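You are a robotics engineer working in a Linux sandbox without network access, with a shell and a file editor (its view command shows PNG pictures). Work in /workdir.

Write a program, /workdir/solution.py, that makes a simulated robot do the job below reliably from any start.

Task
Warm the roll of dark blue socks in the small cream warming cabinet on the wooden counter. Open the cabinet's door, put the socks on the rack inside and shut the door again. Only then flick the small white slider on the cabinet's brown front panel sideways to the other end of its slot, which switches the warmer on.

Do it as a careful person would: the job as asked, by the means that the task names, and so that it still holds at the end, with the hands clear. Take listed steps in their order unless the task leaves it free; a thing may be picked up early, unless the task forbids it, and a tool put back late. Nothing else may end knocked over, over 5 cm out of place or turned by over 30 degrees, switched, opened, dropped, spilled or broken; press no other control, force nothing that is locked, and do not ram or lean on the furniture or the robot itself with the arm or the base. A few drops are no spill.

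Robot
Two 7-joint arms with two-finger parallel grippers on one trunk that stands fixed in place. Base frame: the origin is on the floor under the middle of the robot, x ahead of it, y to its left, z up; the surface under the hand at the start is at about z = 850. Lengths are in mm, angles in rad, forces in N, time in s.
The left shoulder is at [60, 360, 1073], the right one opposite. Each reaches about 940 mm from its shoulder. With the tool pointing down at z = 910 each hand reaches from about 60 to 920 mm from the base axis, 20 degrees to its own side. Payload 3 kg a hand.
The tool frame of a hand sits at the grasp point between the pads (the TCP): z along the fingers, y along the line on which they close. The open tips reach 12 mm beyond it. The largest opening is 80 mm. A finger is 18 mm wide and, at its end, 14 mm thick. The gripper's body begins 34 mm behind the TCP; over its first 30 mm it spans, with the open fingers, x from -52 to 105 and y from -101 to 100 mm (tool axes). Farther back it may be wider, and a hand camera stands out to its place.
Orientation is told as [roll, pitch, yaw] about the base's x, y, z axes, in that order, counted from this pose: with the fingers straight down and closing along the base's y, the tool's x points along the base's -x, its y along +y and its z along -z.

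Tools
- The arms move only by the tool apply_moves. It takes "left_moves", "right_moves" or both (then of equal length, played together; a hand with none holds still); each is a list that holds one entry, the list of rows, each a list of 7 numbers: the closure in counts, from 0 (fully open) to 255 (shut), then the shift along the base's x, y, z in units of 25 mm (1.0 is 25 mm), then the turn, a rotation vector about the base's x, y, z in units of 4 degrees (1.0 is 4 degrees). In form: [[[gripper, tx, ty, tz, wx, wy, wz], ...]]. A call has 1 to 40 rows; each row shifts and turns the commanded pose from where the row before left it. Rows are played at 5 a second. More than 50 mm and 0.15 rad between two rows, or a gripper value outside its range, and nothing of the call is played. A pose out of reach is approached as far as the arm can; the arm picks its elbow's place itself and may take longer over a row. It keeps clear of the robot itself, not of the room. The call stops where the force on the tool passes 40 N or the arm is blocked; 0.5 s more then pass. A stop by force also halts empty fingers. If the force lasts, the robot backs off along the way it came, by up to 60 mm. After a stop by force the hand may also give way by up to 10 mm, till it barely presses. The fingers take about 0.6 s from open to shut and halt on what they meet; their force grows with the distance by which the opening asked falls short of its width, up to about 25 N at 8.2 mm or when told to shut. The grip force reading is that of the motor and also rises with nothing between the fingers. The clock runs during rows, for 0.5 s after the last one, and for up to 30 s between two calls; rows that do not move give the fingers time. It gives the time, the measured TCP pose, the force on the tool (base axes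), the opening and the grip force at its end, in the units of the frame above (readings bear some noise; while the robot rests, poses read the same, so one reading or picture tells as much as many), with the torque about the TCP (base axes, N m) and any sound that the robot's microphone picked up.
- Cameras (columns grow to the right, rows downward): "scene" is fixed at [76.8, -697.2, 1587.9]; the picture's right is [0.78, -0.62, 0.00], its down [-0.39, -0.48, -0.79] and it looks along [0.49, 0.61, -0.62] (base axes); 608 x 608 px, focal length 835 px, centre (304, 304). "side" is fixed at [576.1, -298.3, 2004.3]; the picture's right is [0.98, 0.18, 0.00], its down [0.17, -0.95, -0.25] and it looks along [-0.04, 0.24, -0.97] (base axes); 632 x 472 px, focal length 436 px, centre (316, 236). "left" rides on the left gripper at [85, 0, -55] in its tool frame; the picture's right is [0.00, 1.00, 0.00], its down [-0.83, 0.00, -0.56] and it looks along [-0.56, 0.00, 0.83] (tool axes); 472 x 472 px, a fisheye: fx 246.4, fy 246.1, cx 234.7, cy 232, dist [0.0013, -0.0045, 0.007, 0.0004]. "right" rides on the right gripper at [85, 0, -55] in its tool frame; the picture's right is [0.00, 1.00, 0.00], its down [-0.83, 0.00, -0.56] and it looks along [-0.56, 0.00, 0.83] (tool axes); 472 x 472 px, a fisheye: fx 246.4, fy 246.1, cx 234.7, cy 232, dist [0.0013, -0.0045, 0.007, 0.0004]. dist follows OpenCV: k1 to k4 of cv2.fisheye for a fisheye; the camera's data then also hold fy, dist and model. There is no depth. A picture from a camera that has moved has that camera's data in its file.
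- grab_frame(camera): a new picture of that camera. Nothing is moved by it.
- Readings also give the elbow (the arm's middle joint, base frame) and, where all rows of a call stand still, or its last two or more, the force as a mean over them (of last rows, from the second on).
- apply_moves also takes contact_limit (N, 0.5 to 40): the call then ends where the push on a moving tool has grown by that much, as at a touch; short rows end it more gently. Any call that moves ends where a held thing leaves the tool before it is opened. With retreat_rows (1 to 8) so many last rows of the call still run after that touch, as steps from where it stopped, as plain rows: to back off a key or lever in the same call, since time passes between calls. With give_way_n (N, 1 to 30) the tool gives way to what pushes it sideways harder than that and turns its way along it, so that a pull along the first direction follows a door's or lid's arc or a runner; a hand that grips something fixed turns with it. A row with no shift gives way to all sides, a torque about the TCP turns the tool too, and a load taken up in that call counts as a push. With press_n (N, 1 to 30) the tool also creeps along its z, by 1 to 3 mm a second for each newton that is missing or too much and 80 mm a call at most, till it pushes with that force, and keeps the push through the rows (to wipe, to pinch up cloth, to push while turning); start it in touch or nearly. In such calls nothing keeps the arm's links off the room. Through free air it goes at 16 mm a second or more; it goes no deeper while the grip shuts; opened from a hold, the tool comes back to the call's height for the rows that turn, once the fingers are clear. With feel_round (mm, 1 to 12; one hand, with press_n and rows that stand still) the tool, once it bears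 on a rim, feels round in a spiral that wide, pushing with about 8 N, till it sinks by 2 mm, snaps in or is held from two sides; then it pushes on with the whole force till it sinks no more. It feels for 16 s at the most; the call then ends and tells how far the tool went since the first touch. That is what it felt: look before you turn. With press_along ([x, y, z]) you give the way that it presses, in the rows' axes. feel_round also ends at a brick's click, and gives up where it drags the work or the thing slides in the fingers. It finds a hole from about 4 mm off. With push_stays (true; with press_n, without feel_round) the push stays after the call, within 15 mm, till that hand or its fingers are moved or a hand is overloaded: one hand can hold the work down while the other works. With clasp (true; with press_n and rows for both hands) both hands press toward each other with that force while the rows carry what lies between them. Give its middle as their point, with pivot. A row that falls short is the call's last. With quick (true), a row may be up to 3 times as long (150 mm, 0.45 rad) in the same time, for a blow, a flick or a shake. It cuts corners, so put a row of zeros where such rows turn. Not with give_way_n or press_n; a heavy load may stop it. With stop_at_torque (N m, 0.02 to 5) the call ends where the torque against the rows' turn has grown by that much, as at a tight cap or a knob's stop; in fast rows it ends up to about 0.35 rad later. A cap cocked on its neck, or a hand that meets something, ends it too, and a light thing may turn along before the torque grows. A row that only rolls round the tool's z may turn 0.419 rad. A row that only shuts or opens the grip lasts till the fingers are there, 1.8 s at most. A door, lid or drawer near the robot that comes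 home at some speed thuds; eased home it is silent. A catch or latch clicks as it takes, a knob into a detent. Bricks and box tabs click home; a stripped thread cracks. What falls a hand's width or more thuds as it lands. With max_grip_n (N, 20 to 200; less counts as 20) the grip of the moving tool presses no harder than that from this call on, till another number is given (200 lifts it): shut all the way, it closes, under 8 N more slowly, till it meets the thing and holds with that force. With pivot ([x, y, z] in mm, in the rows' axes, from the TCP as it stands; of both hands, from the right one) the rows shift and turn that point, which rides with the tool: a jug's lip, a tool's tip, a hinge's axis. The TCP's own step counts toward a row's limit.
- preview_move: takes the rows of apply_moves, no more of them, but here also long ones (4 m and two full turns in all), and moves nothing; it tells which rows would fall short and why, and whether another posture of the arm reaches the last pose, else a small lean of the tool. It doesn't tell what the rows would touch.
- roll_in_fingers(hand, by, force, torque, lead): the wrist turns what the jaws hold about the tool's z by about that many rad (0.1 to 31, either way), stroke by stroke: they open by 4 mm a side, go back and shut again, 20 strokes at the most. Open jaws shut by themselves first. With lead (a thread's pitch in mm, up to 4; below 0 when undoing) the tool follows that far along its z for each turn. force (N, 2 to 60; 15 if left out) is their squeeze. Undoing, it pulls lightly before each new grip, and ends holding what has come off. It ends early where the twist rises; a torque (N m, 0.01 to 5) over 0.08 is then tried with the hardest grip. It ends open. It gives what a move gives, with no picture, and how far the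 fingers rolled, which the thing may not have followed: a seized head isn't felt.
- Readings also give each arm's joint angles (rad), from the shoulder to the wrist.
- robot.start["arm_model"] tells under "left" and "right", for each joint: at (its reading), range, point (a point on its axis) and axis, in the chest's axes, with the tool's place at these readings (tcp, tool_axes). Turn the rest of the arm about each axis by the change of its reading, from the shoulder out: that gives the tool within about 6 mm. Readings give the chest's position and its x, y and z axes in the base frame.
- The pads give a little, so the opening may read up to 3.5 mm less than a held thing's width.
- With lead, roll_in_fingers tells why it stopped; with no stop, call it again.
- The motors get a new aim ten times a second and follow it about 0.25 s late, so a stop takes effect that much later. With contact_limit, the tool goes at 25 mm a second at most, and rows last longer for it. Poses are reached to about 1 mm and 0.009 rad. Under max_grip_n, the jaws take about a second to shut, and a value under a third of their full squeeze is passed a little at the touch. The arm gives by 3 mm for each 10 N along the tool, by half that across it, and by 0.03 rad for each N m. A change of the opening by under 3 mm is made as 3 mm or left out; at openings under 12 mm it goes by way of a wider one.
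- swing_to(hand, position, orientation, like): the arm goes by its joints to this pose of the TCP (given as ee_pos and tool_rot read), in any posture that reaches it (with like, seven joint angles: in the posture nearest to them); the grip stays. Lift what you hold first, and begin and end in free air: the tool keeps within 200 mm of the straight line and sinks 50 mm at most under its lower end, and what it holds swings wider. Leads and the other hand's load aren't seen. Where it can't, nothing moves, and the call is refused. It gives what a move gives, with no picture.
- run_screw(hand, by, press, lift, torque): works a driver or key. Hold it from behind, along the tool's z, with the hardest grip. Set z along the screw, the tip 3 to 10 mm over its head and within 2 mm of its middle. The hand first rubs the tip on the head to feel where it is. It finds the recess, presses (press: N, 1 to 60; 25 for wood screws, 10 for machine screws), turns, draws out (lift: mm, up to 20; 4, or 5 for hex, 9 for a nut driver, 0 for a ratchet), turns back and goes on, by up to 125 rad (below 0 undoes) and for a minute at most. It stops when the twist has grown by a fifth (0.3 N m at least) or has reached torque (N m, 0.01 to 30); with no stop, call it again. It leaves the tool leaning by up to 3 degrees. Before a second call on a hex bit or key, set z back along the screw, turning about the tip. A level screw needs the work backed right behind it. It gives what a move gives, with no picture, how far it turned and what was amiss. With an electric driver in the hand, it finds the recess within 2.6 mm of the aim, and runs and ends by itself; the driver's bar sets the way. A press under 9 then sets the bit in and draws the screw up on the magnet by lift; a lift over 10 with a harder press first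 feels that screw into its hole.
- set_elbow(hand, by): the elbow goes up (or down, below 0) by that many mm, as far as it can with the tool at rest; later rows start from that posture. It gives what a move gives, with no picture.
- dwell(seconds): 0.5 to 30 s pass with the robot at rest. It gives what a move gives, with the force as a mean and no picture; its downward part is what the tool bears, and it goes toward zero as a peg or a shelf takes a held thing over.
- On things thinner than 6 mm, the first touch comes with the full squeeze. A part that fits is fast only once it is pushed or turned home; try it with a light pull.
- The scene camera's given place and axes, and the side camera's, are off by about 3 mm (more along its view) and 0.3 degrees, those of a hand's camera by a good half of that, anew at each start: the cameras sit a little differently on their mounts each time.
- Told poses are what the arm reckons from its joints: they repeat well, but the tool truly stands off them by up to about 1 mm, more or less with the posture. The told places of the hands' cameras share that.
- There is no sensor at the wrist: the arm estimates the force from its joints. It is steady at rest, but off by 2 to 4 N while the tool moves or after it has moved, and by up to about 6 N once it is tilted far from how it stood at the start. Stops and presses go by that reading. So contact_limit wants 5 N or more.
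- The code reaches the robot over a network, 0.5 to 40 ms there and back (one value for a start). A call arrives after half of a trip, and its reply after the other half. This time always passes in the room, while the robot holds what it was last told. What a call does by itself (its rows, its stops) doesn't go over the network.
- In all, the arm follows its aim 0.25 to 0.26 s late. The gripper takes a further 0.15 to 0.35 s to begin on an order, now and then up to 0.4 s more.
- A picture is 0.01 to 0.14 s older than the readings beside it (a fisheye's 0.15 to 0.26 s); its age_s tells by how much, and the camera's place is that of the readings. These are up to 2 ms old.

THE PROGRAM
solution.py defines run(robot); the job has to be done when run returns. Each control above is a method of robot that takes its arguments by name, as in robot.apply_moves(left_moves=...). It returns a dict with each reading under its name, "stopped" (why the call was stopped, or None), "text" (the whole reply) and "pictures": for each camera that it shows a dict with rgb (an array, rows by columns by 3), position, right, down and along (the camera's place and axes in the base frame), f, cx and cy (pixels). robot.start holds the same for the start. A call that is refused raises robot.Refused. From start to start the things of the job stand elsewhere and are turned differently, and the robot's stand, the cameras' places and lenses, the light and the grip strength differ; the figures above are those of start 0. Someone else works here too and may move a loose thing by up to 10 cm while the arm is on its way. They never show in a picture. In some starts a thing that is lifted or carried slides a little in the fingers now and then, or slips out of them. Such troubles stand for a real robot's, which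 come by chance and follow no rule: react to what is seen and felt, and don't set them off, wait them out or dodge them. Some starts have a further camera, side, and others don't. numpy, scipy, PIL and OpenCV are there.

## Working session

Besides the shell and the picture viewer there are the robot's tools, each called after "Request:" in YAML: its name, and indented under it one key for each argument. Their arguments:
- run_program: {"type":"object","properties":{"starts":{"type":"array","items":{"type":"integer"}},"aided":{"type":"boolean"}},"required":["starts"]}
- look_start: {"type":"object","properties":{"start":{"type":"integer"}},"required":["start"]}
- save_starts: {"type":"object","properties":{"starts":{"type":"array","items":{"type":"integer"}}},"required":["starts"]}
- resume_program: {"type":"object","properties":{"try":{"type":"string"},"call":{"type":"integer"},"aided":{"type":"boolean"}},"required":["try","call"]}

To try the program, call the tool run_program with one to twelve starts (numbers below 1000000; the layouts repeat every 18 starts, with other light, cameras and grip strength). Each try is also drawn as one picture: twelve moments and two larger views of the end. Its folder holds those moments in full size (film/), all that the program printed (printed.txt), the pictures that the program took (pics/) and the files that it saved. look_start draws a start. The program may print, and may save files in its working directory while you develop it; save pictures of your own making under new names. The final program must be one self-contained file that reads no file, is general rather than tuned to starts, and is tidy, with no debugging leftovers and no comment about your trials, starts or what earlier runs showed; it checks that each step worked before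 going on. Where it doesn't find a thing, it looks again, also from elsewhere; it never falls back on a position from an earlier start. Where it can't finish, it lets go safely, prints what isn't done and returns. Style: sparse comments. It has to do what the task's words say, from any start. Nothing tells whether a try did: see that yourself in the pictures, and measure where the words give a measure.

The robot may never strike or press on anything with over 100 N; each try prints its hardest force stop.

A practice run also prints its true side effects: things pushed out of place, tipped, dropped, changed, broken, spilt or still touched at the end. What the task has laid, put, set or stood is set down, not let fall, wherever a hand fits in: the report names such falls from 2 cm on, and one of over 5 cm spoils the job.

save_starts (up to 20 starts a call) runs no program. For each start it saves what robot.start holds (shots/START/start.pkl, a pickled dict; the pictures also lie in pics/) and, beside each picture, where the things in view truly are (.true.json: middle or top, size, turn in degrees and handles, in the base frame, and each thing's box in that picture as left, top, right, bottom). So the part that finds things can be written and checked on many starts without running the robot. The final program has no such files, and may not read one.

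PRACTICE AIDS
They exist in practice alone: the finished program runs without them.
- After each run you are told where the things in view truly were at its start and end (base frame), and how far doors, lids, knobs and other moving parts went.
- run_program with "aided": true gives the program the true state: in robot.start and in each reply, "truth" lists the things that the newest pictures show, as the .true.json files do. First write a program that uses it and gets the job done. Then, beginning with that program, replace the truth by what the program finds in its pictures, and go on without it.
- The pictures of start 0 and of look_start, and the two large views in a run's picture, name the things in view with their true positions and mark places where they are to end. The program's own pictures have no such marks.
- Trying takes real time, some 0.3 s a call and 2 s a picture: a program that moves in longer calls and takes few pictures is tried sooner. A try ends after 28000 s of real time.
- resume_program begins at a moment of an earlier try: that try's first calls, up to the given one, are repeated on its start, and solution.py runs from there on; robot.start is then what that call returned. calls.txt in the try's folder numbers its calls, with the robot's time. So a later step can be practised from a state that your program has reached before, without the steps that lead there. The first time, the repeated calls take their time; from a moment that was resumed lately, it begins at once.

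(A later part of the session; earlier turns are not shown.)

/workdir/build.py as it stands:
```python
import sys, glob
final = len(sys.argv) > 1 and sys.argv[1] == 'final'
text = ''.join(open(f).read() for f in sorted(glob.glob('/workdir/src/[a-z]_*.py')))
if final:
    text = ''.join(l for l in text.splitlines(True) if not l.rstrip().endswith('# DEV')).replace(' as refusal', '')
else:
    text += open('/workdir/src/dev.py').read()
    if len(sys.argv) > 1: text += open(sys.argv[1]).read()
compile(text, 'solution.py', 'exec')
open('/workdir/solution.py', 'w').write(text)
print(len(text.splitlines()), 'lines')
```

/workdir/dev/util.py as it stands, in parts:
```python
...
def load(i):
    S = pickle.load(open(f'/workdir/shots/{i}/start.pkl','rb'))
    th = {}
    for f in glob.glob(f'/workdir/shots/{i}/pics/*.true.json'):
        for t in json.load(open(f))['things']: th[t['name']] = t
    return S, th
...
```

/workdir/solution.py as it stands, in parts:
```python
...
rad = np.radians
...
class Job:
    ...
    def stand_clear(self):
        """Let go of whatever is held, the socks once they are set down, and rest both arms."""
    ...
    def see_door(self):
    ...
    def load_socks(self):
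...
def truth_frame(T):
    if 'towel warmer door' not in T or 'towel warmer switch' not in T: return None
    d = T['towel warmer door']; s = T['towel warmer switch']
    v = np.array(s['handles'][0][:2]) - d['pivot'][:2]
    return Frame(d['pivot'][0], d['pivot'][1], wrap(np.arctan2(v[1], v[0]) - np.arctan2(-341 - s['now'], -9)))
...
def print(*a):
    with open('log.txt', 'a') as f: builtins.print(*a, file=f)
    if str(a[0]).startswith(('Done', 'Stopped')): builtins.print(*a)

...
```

```bash
cd /workdir && grep -v "^ SW" runs/015_start26/log.txt | awk '/INJECTED/{f=1} f' | cut -c1-260 | head -90; ls runs/015_start26 runs/015_start26/pics | head -80
```

```text
INJECTED SLIP 2.99
  l play3 t 100.4 [665.8, 427.8, 923.1] F [0.9, 0.4, 2.8] op 66.0 0.1  door 89.9 sw 0.0 socks [676.0, 439.0, 896.0] 24.0 40 
BACK OUT False 16
  l play3 t 101.7 [665.8, 427.8, 923.1] F [1.3, 0.0, 1.8] op 80.0 0.1  door 89.9 sw 0.0 socks [675.0, 440.0, 896.0] 25.0 40 
  l play6 t 105.3 [588.8, 418.9, 923.3] F [0.8, -0.8, 1.6] op 80.0 0.0  door 89.9 sw 0.0 socks [675.0, 440.0, 896.0] 25.0 40 
  l play4 t 108.8 [558.7, 405.5, 987.0] F [1.9, 0.4, 0.9] op 80.0 0.0  door 89.9 sw 0.0 socks [675.0, 440.0, 896.0] 25.0 40 
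LOOK 8 () 109.8
SOCKS (array([  -5., -153.,  893.]), 23, 33) 1.0 err [ 1.1  2.2 -2.6] -2
PLAN socks ('left', (0, 24, -92.0, -190, 110, -140), 0.42, '[-0.12  0.06 -0.02  2.35 -2.2   0.26 -0.75]')
PLAN socks ('left', (0, 24, -92.0, -190, 110, -140), 0.6, '[ 0.01 -0.19  0.03  2.62 -2.41  0.25 -0.58]')
PLAN socks ('left', (0, 0, 20, -12), 1.0, '[ 1.35  0.55 -1.54  2.28  1.11  0.7  -0.47]')
REST right [140. 111.  79. 118.  89. 140. 136. 136. 135.]
ROUTE left 42 3
  l swing 0.02 1 t 124.4 [590.7, 397.1, 1027.1] F [0.0, -0.6, 1.3] op 80.0 0.0  door 89.9 sw 0.0 socks [675.0, 440.0, 896.0] 25.0 40 
  l swing 0.03 1 t 125.9 [602.7, 387.4, 1047.2] F [-0.4, -0.6, 1.1] op 80.0 0.1  door 89.9 sw 0.0 socks [675.0, 440.0, 896.0] 25.0 40 
  l swing 0.05 3 t 127.4 [600.4, 361.8, 1047.8] F [0.0, 0.4, 2.1] op 80.0 0.1  door 89.9 sw 0.0 socks [675.0, 440.0, 896.0] 25.0 40 
  l swing 0.05 5 t 128.8 [591.8, 310.6, 1043.1] F [-1.4, 0.6, 1.5] op 80.0 0.0  door 89.9 sw 0.0 socks [675.0, 440.0, 896.0] 25.0 40 
  l swing 0.06 9 t 130.2 [598.3, 372.9, 970.6] F [0.4, -1.1, 1.9] op 80.0 0.0  door 89.9 sw 0.0 socks [675.0, 440.0, 896.0] 25.0 40 
  l swing 0.03 10 t 131.7 [623.7, 440.6, 1002.7] F [-0.4, 0.6, 1.7] op 80.0 0.1  door 89.9 sw 0.0 socks [675.0, 440.0, 896.0] 25.0 40 
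LOOK 9 ('left',) 132.7
SOCKS (array([  -1., -157.,  895.]), 23, 32) 1.0 err [ 3.5 -2.8 -1.2] -2
FOLLOW 0.95
  l play4 t 135.8 [646.6, 436.1, 959.0] F [1.4, 2.0, 2.3] op 80.0 0.0  door 89.9 sw 0.0 socks [675.0, 440.0, 896.0] 25.0 40 
LOOK 10 ('left',) 136.8
SOCKS (array([  -1., -156.,  896.]), 24, 33) 1.0 err [ 3.6 -2.  -0.4] -1
FOLLOW 0.97
  l play5 t 140.9 [674.6, 433.6, 896.1] F [1.1, 2.5, 3.5] op 80.0 0.0  door 89.9 sw 0.0 socks [675.0, 439.0, 895.0] 29.0 45 
LOOK 11 ('left',) 141.9
STILL 0.97
  l play3 t 143.7 [673.6, 434.0, 897.0] F [-3.5, 1.5, 5.4] op 40.6 29.9  door 89.9 sw 0.0 socks [674.0, 433.0, 896.0] 32.0 44 ['stopped in row 3 (left hand): the force on the tool passed its limit at 40 N (the readings are from after the stop); the commanded p
  l play3 t 144.9 [673.3, 433.0, 897.0] F [-2.5, 0.0, 4.0] op 39.0 30.6  door 89.9 sw 0.0 socks [674.0, 433.0, 896.0] 32.0 44 
  l play2 t 145.8 [675.0, 432.4, 908.5] F [0.3, -0.5, 3.2] op 38.9 30.9  door 89.9 sw 0.0 socks [676.0, 432.0, 908.0] 32.0 44 
LOOK 12 ('left',) 146.8
  l play22 t 151.8 [584.4, 381.8, 909.5] F [0.5, 1.2, 3.2] op 38.7 30.7  door 89.9 sw 0.0 socks [585.0, 382.0, 909.0] 23.0 44 
LOOK 13 ('left',) 152.9
  l play7 t 155.5 [584.8, 329.8, 909.2] F [1.3, 1.4, 3.7] op 38.7 31.2  door 89.9 sw 0.0 socks [585.0, 329.0, 908.0] 18.0 44 
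LOOK 14 ('left',) 156.6
  l play4 t 158.0 [584.4, 330.6, 894.5] F [-1.0, 1.8, 3.5] op 38.7 30.7  door 89.9 sw 0.0 socks [585.0, 330.0, 894.0] 18.0 44 
  l play3 t 159.5 [584.3, 330.6, 894.6] F [-0.4, 1.4, 3.1] op 80.0 0.0  door 89.9 sw 0.0 socks [611.0, 326.0, 880.0] 12.0 1 
  l play7 t 164.1 [547.6, 343.4, 986.9] F [0.4, 1.0, 2.1] op 80.0 0.1  door 89.9 sw 0.0 socks [611.0, 325.0, 880.0] 12.0 0 
LOOK 15 () 165.1
SOCKS (array([ -73., -269.,  880.]), 11, 0) 1.0 err [-2.1  2.  -0.1] -1
PLAN socks ('left', (0, 24, -92.0, -160, 110, -140), 0.6, '[ 1.24 -0.41 -1.18  2.65 -2.18  0.56 -1.02]')
REST right [140. 111.  79. 118.  89. 140. 136. 136. 135.]
ROUTE left 42 4
  l swing 0.01 1 t 172.6 [567.3, 182.7, 977.9] F [0.7, 1.6, 2.6] op 80.0 0.1  door 89.9 sw 0.0 socks [611.0, 325.0, 880.0] 12.0 0 
  l swing 0.18 3 t 174.0 [538.9, 142.8, 965.5] F [0.3, 1.0, 1.6] op 80.0 0.1  door 89.9 sw 0.0 socks [611.0, 325.0, 880.0] 12.0 0 
  l swing 0.09 7 t 175.3 [512.8, 108.1, 967.8] F [-0.4, 0.6, 1.6] op 80.0 0.0  door 89.9 sw 0.0 socks [611.0, 325.0, 880.0] 12.0 0 
  l swing 0.07 11 t 176.7 [492.6, 74.2, 982.7] F [0.9, 0.8, 2.6] op 80.0 0.0  door 89.9 sw 0.0 socks [611.0, 325.0, 880.0] 12.0 0 
  l swing 0.05 10 t 178.1 [520.6, 157.5, 974.8] F [0.8, 1.5, 1.6] op 80.0 0.1  door 89.9 sw 0.0 socks [611.0, 325.0, 880.0] 12.0 0 
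  l swing 0.06 16 t 179.4 [535.5, 235.8, 973.0] F [0.7, 1.7, 2.1] op 80.0 0.0  door 89.9 sw 0.0 socks [611.0, 325.0, 880.0] 12.0 0 
  l swing 0.05 15 t 180.7 [537.5, 308.2, 974.7] F [0.1, 0.3, 1.7] op 80.0 0.1  door 89.9 sw 0.0 socks [611.0, 325.0, 880.0] 12.0 0 
LOOK 16 ('left',) 181.7
SOCKS (array([ -69., -267.,  880.]), 11, 0) 1.0 err [ 2.6  3.1 -0.1] -1
FOLLOW 0.25
  l play4 t 184.5 [560.4, 313.5, 938.6] F [0.8, 0.3, 2.5] op 80.0 0.0  door 89.9 sw 0.0 socks [611.0, 325.0, 880.0] 12.0 0 
LOOK 17 ('left',) 185.5
SOCKS (array([ -70., -268.,  880.]), 13, 0) 1.0 err [ 0.9  3.  -0.1] 1
FOLLOW 0.44
  l play5 t 189.1 [586.8, 318.0, 882.9] F [0.7, -0.6, 2.3] op 80.0 0.0  door 89.9 sw 0.0 socks [611.0, 325.0, 880.0] 12.0 0 
LOOK 18 ('left',) 190.1
STILL 1.0
  l play3 t 192.2 [586.8, 318.0, 883.1] F [0.5, -0.4, 2.2] op 41.9 30.2  door 89.9 sw 0.0 socks [615.0, 325.0, 880.0] 13.0 0 
  l play5 t 193.8 [586.6, 317.8, 922.2] F [-0.1, 2.1, 1.6] op 40.4 25.9  door 89.9 sw 0.0 socks [615.0, 324.0, 919.0] 13.0 0 
LOOK 19 ('left',) 194.8
  l play19 t 199.2 [566.3, 420.4, 923.3] F [0.0, 0.1, 1.4] op 40.4 25.9  door 89.9 sw 0.0 socks [593.0, 433.0, 920.0] 24.0 0 
LOOK 20 ('left',) 200.2
  l play14 t 209.0 [768.1, 439.4, 922.9] F [1.1, -0.6, 1.4] op 40.4 26.0  door 89.9 sw 0.0 socks [794.0, 452.0, 919.0] 24.0 0 
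LOOK 21 ('left',) 210.0
  l play4 t 211.5 [768.7, 439.3, 911.6] F [0.7, -0.4, 2.2] op 40.4 25.6  door 89.9 sw 0.0 socks [795.0, 452.0, 908.0] 24.0 0 
  l play3 t 213.0 [768.1, 440.3, 911.7] F [0.7, -0.8, 1.9] op 80.0 0.0  door 89.9 sw 0.0 socks [794.0, 452.0, 908.0] 24.0 0 
  l play15 t 222.1 [567.0, 420.1, 923.5] F [1.0, -0.3, 1.1] op 80.0 0.1  door 89.9 sw 0.0 socks [794.0, 452.0, 908.0] 24.0 0 
LOOK 22 () 223.2
SOCKS (array([ 106., -142.,  908.]), 23, 0) 1.0 err [-6.5  4.9 -0. ] 0
STEP shut the door
PLAN handle ('left', (-10, -10, 60, True), 1.0, '[ 1.49 -0.62 -2.27  1.74  0.17  1.83  0.71]')
REST right [140. 111.  79. 118.  89. 140. 136. 136. 135.]
  l play3 t 228.4 [566.9, 420.0, 923.5] F [1.1, 0.3, 0.6] op 33.8 0.0  door 89.9 sw 0.0 socks [794.0, 452.0, 908.0] 24.0 0 
ROUTE left 42 4
  l swing 0.11 5 t 230.6 [571.8, 486.2, 990.6] F [-0.1, -2.3, -0.3] op 33.8 0.0  door 89.9 sw 0.0 socks [794.0, 452.0, 908.0] 24.0 0 
  l swing 0.08 24 t 232.1 [508.3, 511.9, 1082.0] F [1.8, -4.9, 0.2] op 33.8 0.0  door 89.9 sw 0.0 socks [794.0, 452.0, 908.0] 24.0 0 
  l swing 0.08 27 t 233.5 [398.9, 473.2, 1142.7] F [2.0, -4.3, -0.9] op 33.8 0.0  door 89.9 sw 0.0 socks [794.0, 452.0, 908.0] 24.0 0 
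  l swing 0.01 1 t 235.9 [387.3, 778.1, 1233.9] F [-0.7, -4.2, 0.0] op 33.8 0.0  door 89.9 sw 0.0 socks [794.0, 452.0, 908.0] 24.0 0 
  l swing 0.01 1 t 238.1 [388.7, 753.3, 1051.1] F [-0.7, -1.3, 0.8] op 33.8 0.0  door 89.9 sw 0.0 socks [794.0, 452.0, 908.0] 24.0 0 
  l swing 0.07 12 t 239.6 [419.9, 676.8, 1003.7] F [1.8, 0.5, 2.8] op 33.8 0.1  door 89.9 sw 0.0 socks [794.0, 452.0, 908.0] 24.0 0 
FOLLOW 0.87
  l play1 t 240.4 [420.0, 676.7, 1003.5] F [1.4, 0.0, 2.0] op 33.8 0.0  door 89.9 sw 0.0 socks [794.0, 452.0, 908.0] 24.0 0 
  l play4 t 243.5 [411.5, 621.8, 970.9] F [0.8, 0.8, 3.3] op 33.8 0.2  door 89.9 sw 0.0 socks [794.0, 452.0, 908.0] 24.0 0 
  l play3 t 245.1 [412.5, 621.8, 970.9] F [3.4, 0.3, 2.7] op 9.9 30.8  door 89.9 sw 0.0 socks [794.0, 452.0, 908.0] 24.0 0 
  l play6 t 249.6 [418.2, 523.2, 970.7] F [-5.0, 1.2, 3.8] op 9.9 31.2  door 68.9 sw 0.0 socks [794.0, 452.0, 908.0] 24.0 0 
runs/015_start26:
calls.txt
film
film.png
log.txt
look01.pkl
look02.pkl
look03.pkl
look04.pkl
look05.pkl
look06.pkl
look07.pkl
look08.pkl
look09.pkl
look10.pkl
look11.pkl
look12.pkl
look13.pkl
look14.pkl
look15.pkl
look16.pkl
look17.pkl
look18.pkl
look19.pkl
look20.pkl
look21.pkl
look22.pkl
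look23.pkl
look24.pkl
look25.pkl
look26.pkl
pics
printed.txt
solution.py

runs/015_start26/pics:
000_left.json
000_left.png
000_right.json
000_right.png
000_scene.json
000_scene.png
000_side.json
000_side.png
010_scene.json
010_scene.png
011_right.json
011_right.png
012_left.json
012_left.png
013_side.json
013_side.png
029_scene.json
029_scene.png
030_right.json
030_right.png
031_left.json
031_left.png
032_side.json
032_side.png
049_left.json
049_left.png
053_left.json
053_left.png
057_left.json
057_left.png
061_left.json
061_left.png
066_left.json
066_left.png
075_scene.json
075_scene.png
076_right.json
076_right.png
077_left.json
077_left.png
078_side.json
078_side.png
088_left.json
088_left.png
```

```bash
cd /workdir && for s in 26 30 31; do echo == $s; wc -l runs/014_start$s/calls.txt; tail -8 runs/014_start$s/calls.txt | cut -c1-160; grep -v "^ SW" runs/014_start$s/log.txt | grep -n "SOCKS\|LOOK\|Stopped" | tail -6 | cut -c1-200; done
```

```text
== 26
191 runs/014_start26/calls.txt
184 315.9 s grab_frame
185 315.9 s grab_frame
186 315.9 s grab_frame
187 316.0 s grab_frame
188 333.1 s swing_to
189 334.7 s swing_to
190 336.0 s swing_to
191 338.2 s swing_to
207:SOCKS (array([  -8., -128.,  880.]), 72, 0) 1.0 err [ 3.1 -5.7 -3.8] -1
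217:LOOK 36 () 298.5
218:SOCKS (array([  -9., -128.,  880.]), 72, 0) 1.0 err [ 3.2 -5.6 -3.8] -1
228:LOOK 37 () 315.9
229:SOCKS (array([  -8., -128.,  880.]), 71, 0) 1.0 err [ 3.1 -5.7 -3.8] -2
239:Stopped: the socks could not be put on the rack. Not done: put the socks on the rack, shut the door, switch the warmer on.
== 30
182 runs/014_start30/calls.txt
175 396.2 s grab_frame
176 396.2 s grab_frame
177 396.3 s grab_frame
178 414.2 s swing_to
179 415.9 s swing_to
180 417.4 s swing_to
181 419.0 s swing_to
182 420.5 s swing_to
225:SOCKS (array([ -21., -258.,  880.]), 111, 0) 1.0 err [-2.1  2.8 -3. ] 1
234:LOOK 31 () 380.1
235:SOCKS (array([ -21., -258.,  880.]), 111, 0) 1.0 err [-2.  3. -3.] 1
244:LOOK 32 () 396.2
245:SOCKS (array([ -21., -258.,  880.]), 111, 0) 1.0 err [-2.1  2.9 -3. ] 1
254:Stopped: the socks could not be put on the rack. Not done: put the socks on the rack, shut the door, switch the warmer on.
== 31
120 runs/014_start31/calls.txt
113 260.6 s grab_frame
114 260.6 s grab_frame
115 274.0 s swing_to
116 275.1 s swing_to
117 276.5 s swing_to
118 278.1 s swing_to
119 279.6 s swing_to
120 281.2 s swing_to
159:SOCKS (array([  -7., -423.,  880.]), -43, 0) 1.0 err [ 5.6  7.9 -1.9] 0
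166:LOOK 18 () 245.8
167:SOCKS (array([  -7., -423.,  880.]), -43, 0) 1.0 err [ 5.4  7.9 -1.9] 0
176:LOOK 19 () 260.5
177:SOCKS (array([  -7., -423.,  880.]), -44, 0) 1.0 err [ 5.3  7.8 -1.9] -1
184:Stopped: the socks could not be put on the rack. Not done: put the socks on the rack, shut the door, switch the warmer on.
```

```bash
cd /workdir && cat > dev/mkresume.py <<'EOF'
# python3 dev/mkresume.py START  -> /tmp/resume.py : enter the job at the socks step, with the cabinet from the start's truth
import sys, pickle, numpy as np, json, glob
n = int(sys.argv[1])
S = pickle.load(open(f'/workdir/shots/{n}/start.pkl', 'rb'))
def plain(x):
    if isinstance(x, dict): return {k: plain(v) for k, v in x.items()}
    if isinstance(x, (list, tuple, np.ndarray)): return [plain(v) for v in x]
    return x.item() if isinstance(x, np.generic) else x
T = {}
for f in glob.glob(f'/workdir/shots/{n}/**/*.true.json', recursive=True):
    j = json.load(open(f)); j = j if isinstance(j, list) else j.get('things', j)
    T.update({t['name']: t for t in j})
keep = {k: plain(S[k]) for k in ('arm_model', 'chest position', 'chest axes')}
open('/tmp/resume.py', 'w').write(f'''
KEEP = {keep!r}
T0 = { {k: T[k] for k in ('towel warmer door', 'towel warmer switch')}!r}
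class Proxy:
    def __init__(self, robot):
        self.r = robot
        self.start = dict(robot.start); self.start.update(KEEP); self.start['pictures'] = dict.fromkeys({list(S['pictures'])!r})
    def __getattr__(self, name): return getattr(self.r, name)
def run(robot):
    job = Job(Proxy(robot))
    job.cabinet, job.door = truth_frame(T0), rad(90)
    job.see_door()
    try:
        job.load_socks()
        print("Done: loaded")
    except Unfinished as trouble:
        print("Stopped", trouble)
    job.stand_clear()
''')
EOF
python3 dev/mkresume.py 26 && python3 build.py /tmp/resume.py && tail -22 solution.py | cut -c1-250
```

```text
1397 lines
import builtins
def print(*a):
    with open('log.txt', 'a') as f: builtins.print(*a, file=f)
    if str(a[0]).startswith(('Done', 'Stopped')): builtins.print(*a)

KEEP = {'arm_model': {'left': {'at': [-0.31364, -0.89535, -0.07418, 2.63039, -0.06056, 1.40255, -0.34767], 'range': [[-2.86234, 2.86234], [-1.72788, 1.72788], [-2.86234, 2.86234], [0.10472, 3.03687], [-2.86234, 2.86234], [-0.57596, 3.12414], [-3.6477
T0 = {'towel warmer door': {'name': 'towel warmer door', 'centre': [690.0, 434.0, 971.0], 'handles': [[650.0, 318.0, 971.0]], 'moves': 'turns', 'axis': [0.0, 0.0, -1.0], 'pivot': [682.0, 588.0, 864.0], 'now': 0.0, 'shut_open': [0.0, 105.0], 'box': [1
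class Proxy:
    def __init__(self, robot):
        self.r = robot
        self.start = dict(robot.start); self.start.update(KEEP); self.start['pictures'] = dict.fromkeys(['scene', 'right', 'left', 'side'])
    def __getattr__(self, name): return getattr(self.r, name)
def run(robot):
    job = Job(Proxy(robot))
    job.cabinet, job.door = truth_frame(T0), rad(90)
    job.see_door()
    try:
        job.load_socks()
        print("Done: loaded")
    except Unfinished as trouble:
        print("Stopped", trouble)
    job.stand_clear()
```

Request:
resume_program:
  try: "runs/014_start26"
  call: 191
  aided: true

```text
start 26: the program ran to its end; ended at 567 s after 99 calls; force stops 0; side effects: none; picture: runs/016_start26/film.png
truly, at the start (base frame, mm): towel warmer door middle [690.0, 434.0, 971.0], turned to 0.0 degrees (shut 0.0, open 105.0); rolled socks middle [627.0, 54.0, 880.0], turned 34.0 degrees; towel warmer switch middle [675.0, 247.0, 960.0], slid to 0.0 (shut 0.0, open 14.0); green hot towel middle [613.0, -163.0, 853.0], its own corners [[541.0, -74.0, 853.0], [525.0, -230.0, 853.0], [681.0, -249.0, 853.0], [697.0, -92.0, 853.0]], 100% lying open
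truly, at the end (base frame, mm): towel warmer door middle [528.0, 581.0, 971.0], turned to 90.3 degrees (shut 0.0, open 105.0); rolled socks middle [796.0, 449.0, 910.0], turned 24.0 degrees; towel warmer rack top [815.0, 435.0, 878.0], turned -90.0 degrees; towel warmer switch middle [675.0, 247.0, 960.0], slid to 0.0 (shut 0.0, open 14.0); spray bottle trigger middle [600.0, -613.0, 1075.0], turned to -0.0 degrees (shut 0.0, open 20.0); spray bottle middle [600.0, -650.0, 985.0], turned -90.0 degrees
truly, parts that move: towel warmer door turns from 0 (shut) to 105 (open) degrees: 0 at the start, 0 to 90.4 on the way, 90.3 at the end; towel warmer switch slides from 0 (shut) to 14 (open) mm: 0 at the start, 0 to 0 on the way, 0 at the end; spray bottle trigger turns from 0 (shut) to 20 (open) degrees: -0 at the start, -0 to -0 on the way, -0 at the end; refill pump slides from 0 (shut) to 30 (open) mm: -0 at the start, -0 to -0 on the way, -0 at the end; first linen door turns from 0 (shut) to 105 (open) degrees: 0 at the start, 0 to 0 on the way, 0 at the end
Done: loaded
```

```bash
cd /workdir && grep -v "^ SW\|swing\|^REST\|^ROUTE" runs/016_start26/log.txt | cut -c1-230 | head -70; python3 dev/mkresume.py 30 && python3 build.py /tmp/resume.py
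```

```text
LOOK 1 () 339.2
SUPPORT 29.0 -2.0
DOOR 90.04997969696753
LOOK 2 () 342.1
SOCKS (array([ -16., -122.,  880.]), -103, 0) 0.99 err [ 3.2  2.4 -4. ] 4
PLAN socks None
PLAN socks ('left', (0, 24, -92.0, -190, 110, -140), 0.6, '[-0.31 -0.2   0.37  2.61 -2.45  0.21 -0.48]')
PLAN socks None
PLAN socks ('left', (0, -12, -72.0, -160, 110, -155), 0.73, '[-1.32 -1.35  1.5   2.81  2.33  0.99  1.79]')
PLAN socks None
PLAN socks ('left', (0, 12, -72.0, -190, 110, -155), 0.7, '[-0.6  -0.14  1.07  2.54 -1.35  0.68 -0.93]')
PLAN socks None
PLAN socks ('left', (0, 12, -72.0, -190, 110, -155), 0.73, '[-0.02  0.67  0.97  1.77 -1.2   1.77 -0.63]')
PLAN socks None
PLAN socks ('left', (60, 65, True), 1.0, '[-0.38  0.26  0.48  2.24 -1.69  1.06 -0.76]')
  l play3 t 363.1 [227.4, 733.3, 1219.1] F [0.1, -0.1, 1.7] op 13.9 0.1  door 90.3 sw 0.0 socks [663.0, 464.0, 884.0] 73.0 76 
LOOK 3 ('left',) 371.4
SOCKS (array([ -17., -122.,  880.]), 68, 0) 0.78 err [ 2.9  3.7 -4. ] -5
FOLLOW 1.11
  l play4 t 374.5 [668.7, 471.2, 934.3] F [0.0, -3.5, 1.1] op 13.9 0.0  door 90.3 sw 0.0 socks [663.0, 464.0, 884.0] 73.0 76 
  l play8 t 376.5 [668.3, 472.0, 921.8] F [0.5, -3.1, 3.5] op 13.9 0.2  door 90.3 sw 0.0 socks [662.0, 464.0, 880.0] 75.0 75 ["stopped in row 8 (left hand): the force on the tool changed by as much as was asked; the commanded pose
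  l play14 t 379.8 [635.0, 427.9, 921.7] F [0.0, -2.1, 3.4] op 14.0 0.2  door 90.3 sw 0.0 socks [646.0, 468.0, 880.0] 75.0 107 
  l play6 t 381.6 [635.1, 427.7, 942.5] F [-0.3, -2.0, 0.1] op 13.9 0.0  door 90.3 sw 0.0 socks [648.0, 468.0, 884.0] 75.0 104 
  l play3 t 384.1 [614.3, 392.5, 972.2] F [1.5, -3.3, 0.6] op 13.9 0.1  door 90.3 sw 0.0 socks [648.0, 468.0, 884.0] 75.0 104 
LOOK 4 () 385.1
SOCKS (array([ -33., -121.,  894.]), 74, 31) 1.0 err [-0.3  3.5 10.1] -1
PLAN socks None
PLAN socks ('left', (0, 12, -72.0, -190, 110, -155), 0.71, '[-0.78 -0.26  0.88  2.57 -2.63  0.14 -0.19]')
PLAN socks ('left', (0, 0, -20, 12), 0.19, '[-0.44  0.01  0.34  2.34 -0.51  0.53 -1.5 ]')
PLAN socks ('left', (0, -12, -92.0, -160, 110, -155), 0.73, '[-1.32 -1.34  1.5   2.81  2.33  0.99  1.79]')
PLAN socks ('left', (0, 0, -20, 12), 0.19, '[-0.44  0.01  0.34  2.34 -0.51  0.53 -1.5 ]')
PLAN socks ('left', (0, 12, -72.0, -190, 110, -155), 0.73, '[-0.58 -0.13  1.05  2.53 -1.35  0.69 -0.92]')
PLAN socks ('left', (0, 0, -20, 12), 0.19, '[-0.45  0.01  0.35  2.34 -0.51  0.53 -1.5 ]')
PLAN socks ('left', (0, 12, -72.0, -190, 110, -155), 0.67, '[ 0.    0.65  0.95  1.77 -1.18  1.76 -0.64]')
PLAN socks None
PLAN socks ('left', (60, 65, True), 1.0, '[-0.13  0.17  0.2   2.3  -1.64  0.98 -0.77]')
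LOOK 5 ('left',) 412.2
SOCKS (array([ -30., -117.,  880.]), -104, 0) 0.77 err [ 4.2  1.8 -4. ] 1
FOLLOW 1.5
  l play4 t 415.7 [654.7, 477.2, 934.5] F [0.0, -2.3, 1.7] op 13.9 0.1  door 90.3 sw 0.0 socks [648.0, 468.0, 884.0] 75.0 104 
  l play8 t 417.7 [655.2, 476.6, 921.4] F [0.4, -3.8, 1.8] op 13.9 0.0  door 90.3 sw 0.0 socks [648.0, 468.0, 879.0] 75.0 105 ["stopped in row 7 (left hand): the force on the tool changed by as much as was asked; the commanded pos
  l play14 t 421.0 [628.7, 427.5, 922.5] F [-0.2, -2.3, 4.9] op 14.0 0.5  door 90.3 sw 0.0 socks [643.0, 470.0, 882.0] 75.0 114 
  l play6 t 422.7 [629.4, 427.6, 943.9] F [1.6, -1.5, 1.2] op 13.9 0.1  door 90.3 sw 0.0 socks [648.0, 468.0, 884.0] 74.0 105 
  l play3 t 425.3 [608.8, 392.9, 972.7] F [0.7, -0.9, 0.0] op 13.9 0.1  door 90.3 sw 0.0 socks [648.0, 468.0, 884.0] 74.0 104 
LOOK 6 () 426.3
SOCKS (array([ -32., -115.,  880.]), -105, 0) 1.0 err [ 5.1  3.4 -3.8] 1
PLAN socks None
PLAN socks ('left', (0, 24, -92.0, -190, 110, -140), 0.6, '[-0.01 -0.19  0.06  2.62 -2.4   0.25 -0.58]')
PLAN socks ('left', (0, 0, -20, 12), 0.08, '[-0.28  0.03  0.18  2.34 -0.54  0.51 -1.47]')
PLAN socks ('left', (0, -12, -92.0, -160, 110, -155), 0.73, '[-1.32 -1.35  1.5   2.81  2.33  0.99  1.8 ]')
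PLAN socks ('left', (0, 0, -20, 12), 0.08, '[-0.26  0.03  0.16  2.34 -0.54  0.51 -1.47]')
PLAN socks ('left', (0, 12, -72.0, -190, 110, -155), 0.72, '[ 2.57  0.13 -2.1   2.53 -1.35  0.69 -0.92]')
PLAN socks ('left', (0, 0, -20, 12), 0.08, '[-0.26  0.03  0.16  2.34 -0.54  0.51 -1.47]')
PLAN socks ('left', (0, 12, -72.0, -190, 110, -155), 0.7, '[-0.01  0.66  0.96  1.77 -1.19  1.76 -0.64]')
PLAN socks None
PLAN socks ('left', (60, 65, True), 1.0, '[ 0.16  0.2  -0.11  2.29 -1.64  0.93 -0.74]')
LOOK 7 ('left',) 454.6
SOCKS (array([ -31., -116.,  880.]), -102, 0) 0.71 err [ 4.5  3.2 -4. ] 4
FOLLOW 1.5
  l play4 t 457.7 [653.0, 476.7, 933.9] F [2.3, -3.3, 0.9] op 13.9 0.1  door 90.3 sw 0.0 socks [648.0, 468.0, 884.0] 74.0 104 
  l play8 t 459.5 [653.1, 477.4, 924.8] F [-0.2, -2.2, 1.9] op 13.9 0.1  door 90.3 sw 0.0 socks [648.0, 468.0, 881.0] 74.0 104 ["stopped in row 6 (left hand): the force on the tool changed by as much as was asked; the commanded po
  l play14 t 462.8 [628.2, 428.3, 924.7] F [0.3, -1.4, 3.6] op 14.0 0.2  door 90.3 sw 0.0 socks [645.0, 470.0, 883.0] 74.0 111 
  l play6 t 464.6 [627.3, 428.4, 946.7] F [0.8, -2.6, 1.2] op 13.9 0.1  door 90.3 sw 0.0 socks [649.0, 468.0, 884.0] 74.0 105 
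  l play3 t 467.1 [607.4, 392.6, 975.2] F [0.5, -1.7, 0.6] op 13.9 0.1  door 90.3 sw 0.0 socks [649.0, 468.0, 884.0] 74.0 104 
LOOK 8 () 468.1
SOCKS (array([ -31., -116.,  880.]), 75, 0) 1.0 err [ 4.5  4.  -3.8] 1
PLAN socks None
PLAN socks ('left', (0, 24, -92.0, -190, 110, -140), 0.6, '[ 0.15 -0.19 -0.11  2.63 -2.37  0.27 -0.63]')
PLAN socks ('left', (0, 0, -20, 12), 0.06, '[-0.27  0.03  0.17  2.34 -0.54  0.51 -1.46]')
PLAN socks ('left', (0, -12, -92.0, -220, 110, -155), 0.73, '[ 1.82  1.35 -1.64  2.81  2.33  0.99  1.8 ]')
1397 lines
```

```bash
cd /workdir && grep -v "^ SW\|swing\|^REST\|^ROUTE" runs/016_start26/log.txt | cut -c1-200 | sed -n '70,140p' | grep -v "^PLAN socks ('left', (0, .*110"
```

```text
PLAN socks ('left', (0, 0, -20, 12), 0.06, '[ 0.03  0.03 -0.13  2.34 -0.53  0.51 -1.48]')
PLAN socks ('left', (0, 0, -20, 12), 0.06, '[ 0.03  0.03 -0.13  2.34 -0.53  0.51 -1.48]')
PLAN socks None
PLAN socks ('left', (60, 65, True), 1.0, '[ 0.44  0.21 -0.4   2.29 -1.61  0.88 -0.73]')
LOOK 9 ('left',) 494.8
SOCKS (array([ -31., -116.,  880.]), -105, 0) 0.74 err [ 4.5  3.6 -4. ] 1
FOLLOW 1.5
  l play4 t 497.8 [653.9, 477.4, 934.8] F [-0.6, -1.5, -0.3] op 13.9 0.2  door 90.3 sw 0.0 socks [649.0, 468.0, 884.0] 74.0 104 
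  l play8 t 499.4 [654.3, 477.7, 927.2] F [0.2, -2.7, 2.2] op 13.9 0.0  door 90.3 sw 0.0 socks [649.0, 468.0, 882.0] 74.0 105 ["stopped in row 5 (left hand): the force on the tool changed by as much a
  l play14 t 502.8 [628.6, 428.4, 926.6] F [-0.4, -2.3, 0.8] op 14.0 0.0  door 90.3 sw 0.0 socks [644.0, 469.0, 883.0] 74.0 114 
  l play6 t 504.5 [628.6, 428.4, 948.9] F [1.5, -1.6, 1.4] op 13.9 0.0  door 90.3 sw 0.0 socks [584.0, 486.0, 882.0] 74.0 134 
  l play3 t 507.0 [607.9, 392.7, 977.6] F [0.6, -2.9, 1.3] op 13.9 0.1  door 90.3 sw 0.0 socks [583.0, 487.0, 882.0] 74.0 132 
LOOK 10 () 508.0
SOCKS (array([-103.,  -99.,  880.]), -107, 0) 1.0 err [ 1.1  9.4 -2. ] -1
PLAN socks ('left', (1, 24, -72.0, -190, 110, -140), 0.6, '[ 0.26  0.02 -0.15  2.42 -1.21  0.97 -0.87]')
  l play3 t 514.6 [607.9, 392.9, 977.6] F [0.5, -2.9, 1.4] op 79.6 0.1  door 90.3 sw 0.0 socks [583.0, 487.0, 882.0] 74.0 132 
LOOK 11 ('left',) 516.8
SOCKS (array([-103.,  -99.,  880.]), 74, 0) 1.0 err [ 0.3  9.1 -2. ] 0
FOLLOW 0.39
  l play4 t 519.6 [563.7, 436.4, 938.3] F [1.0, -2.1, 1.0] op 79.6 0.1  door 90.3 sw 0.0 socks [583.0, 487.0, 882.0] 74.0 132 
LOOK 12 ('left',) 520.6
SOCKS (array([-104., -100.,  880.]), -106, 0) 1.0 err [-0.4  9.4 -2. ] 0
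FOLLOW 0.4
  l play5 t 524.2 [571.3, 463.3, 882.7] F [-0.2, -3.3, 0.7] op 79.6 0.0  door 90.3 sw 0.0 socks [583.0, 487.0, 882.0] 74.0 132 
LOOK 13 ('left',) 525.2
STILL 0.99
  l play3 t 527.6 [571.3, 463.1, 882.7] F [-0.5, -3.2, 0.4] op 40.0 24.8  door 90.3 sw 0.0 socks [579.0, 491.0, 882.0] 74.0 131 
  l play4 t 528.9 [571.0, 463.6, 923.0] F [0.4, -1.8, -0.1] op 37.8 25.9  door 90.3 sw 0.0 socks [579.0, 492.0, 922.0] 74.0 131 
LOOK 14 ('left',) 529.9
  l play27 t 536.3 [585.8, 387.4, 923.2] F [0.4, 0.3, 2.2] op 37.8 26.5  door 90.3 sw 0.0 socks [613.0, 399.0, 923.0] 24.0 130 
LOOK 15 ('left',) 537.3
  l play14 t 545.6 [768.0, 437.6, 922.8] F [0.1, -0.3, 2.0] op 37.8 26.0  door 90.3 sw 0.0 socks [795.0, 449.0, 922.0] 24.0 131 
LOOK 16 ('left',) 546.6
  l play4 t 548.1 [768.1, 438.0, 911.1] F [0.5, 0.6, 2.1] op 37.8 26.0  door 90.3 sw 0.0 socks [795.0, 450.0, 911.0] 24.0 131 
  l play3 t 549.8 [768.2, 437.9, 911.0] F [0.6, 0.6, 2.4] op 79.6 0.1  door 90.3 sw 0.0 socks [796.0, 449.0, 910.0] 24.0 132 
  l play15 t 558.4 [585.6, 387.2, 923.4] F [1.5, 0.1, 2.1] op 79.6 0.1  door 90.3 sw 0.0 socks [796.0, 449.0, 910.0] 24.0 132 
LOOK 17 () 559.4
SOCKS (array([ 103., -137.,  908.]), 25, 0) 1.0 err [-9.5 10.6 -2. ] 1
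Done: loaded
```

View /workdir/runs/016_start26/film.png

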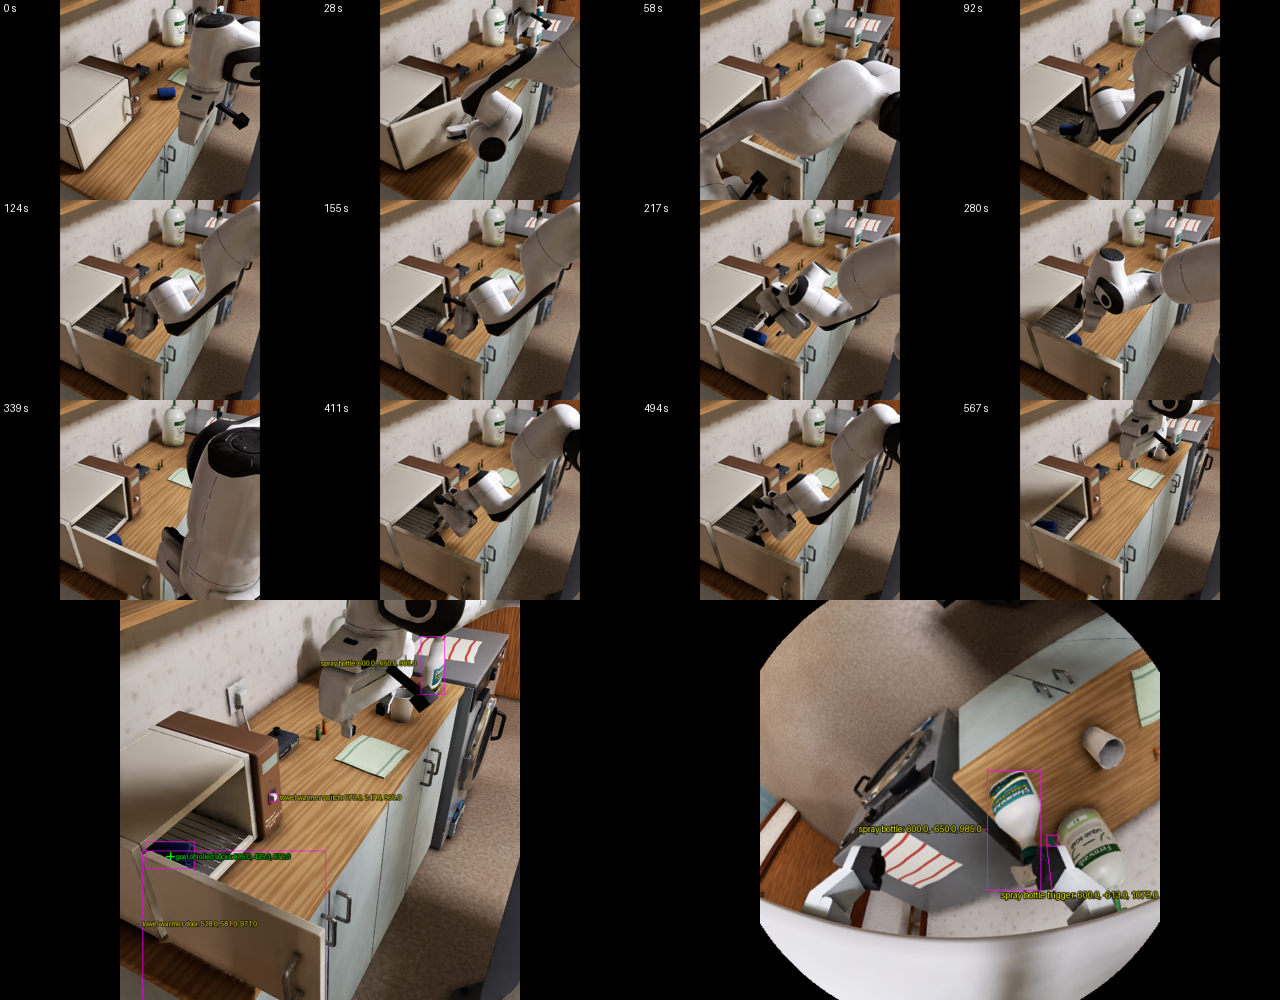

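Request:
resume_program:
  try: "runs/014_start30"
  call: 182
  aided: true

```text
start 30: the program ran to its end; ended at 827 s after 230 calls; force stops 0; side effects: none; picture: runs/017_start30/film.png
truly, at the start (base frame, mm): towel warmer door middle [740.0, 184.0, 971.0], turned to 0.0 degrees (shut 0.0, open 105.0); rolled socks middle [600.0, -190.0, 880.0], turned -91.0 degrees; towel warmer switch middle [724.0, -3.0, 960.0], slid to 0.0 (shut 0.0, open 14.0); green hot towel middle [663.0, -413.0, 853.0], its own corners [[591.0, -324.0, 853.0], [575.0, -481.0, 853.0], [731.0, -499.0, 853.0], [747.0, -343.0, 853.0]], 100% lying open; towel warmer middle [866.0, 145.0, 965.0], turned -90.0 degrees; rechargeable battery middle [840.0, -420.0, 874.0], turned 180.0 degrees; battery charger middle [922.0, -320.0, 874.0], turned -90.0 degrees
truly, at the end (base frame, mm): towel warmer door middle [580.0, 331.0, 971.0], turned to 90.7 degrees (shut 0.0, open 105.0); rolled socks middle [676.0, 74.0, 884.0], turned -80.0 degrees; towel warmer rack top [867.0, 184.0, 878.0], turned -90.0 degrees; towel warmer switch middle [727.0, -4.0, 960.0], slid to 0.0 (shut 0.0, open 14.0); green hot towel middle [663.0, -413.0, 853.0], its own corners [[591.0, -324.0, 853.0], [575.0, -481.0, 853.0], [731.0, -499.0, 853.0], [747.0, -343.0, 853.0]], 100% lying open; rinsing cup middle [670.0, -660.0, 894.0], turned 180.0 degrees
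truly, parts that move: towel warmer door turns from 0 (shut) to 105 (open) degrees: 0 at the start, 0 to 90.7 on the way, 90.7 at the end; towel warmer switch slides from 0 (shut) to 14 (open) mm: 0 at the start, 0 to 0 on the way, 0 at the end; second linen door turns from 0 (shut) to 105 (open) degrees: 0 at the start, 0 to 0 on the way, 0 at the end
Stopped the socks could not be put on the rack
```

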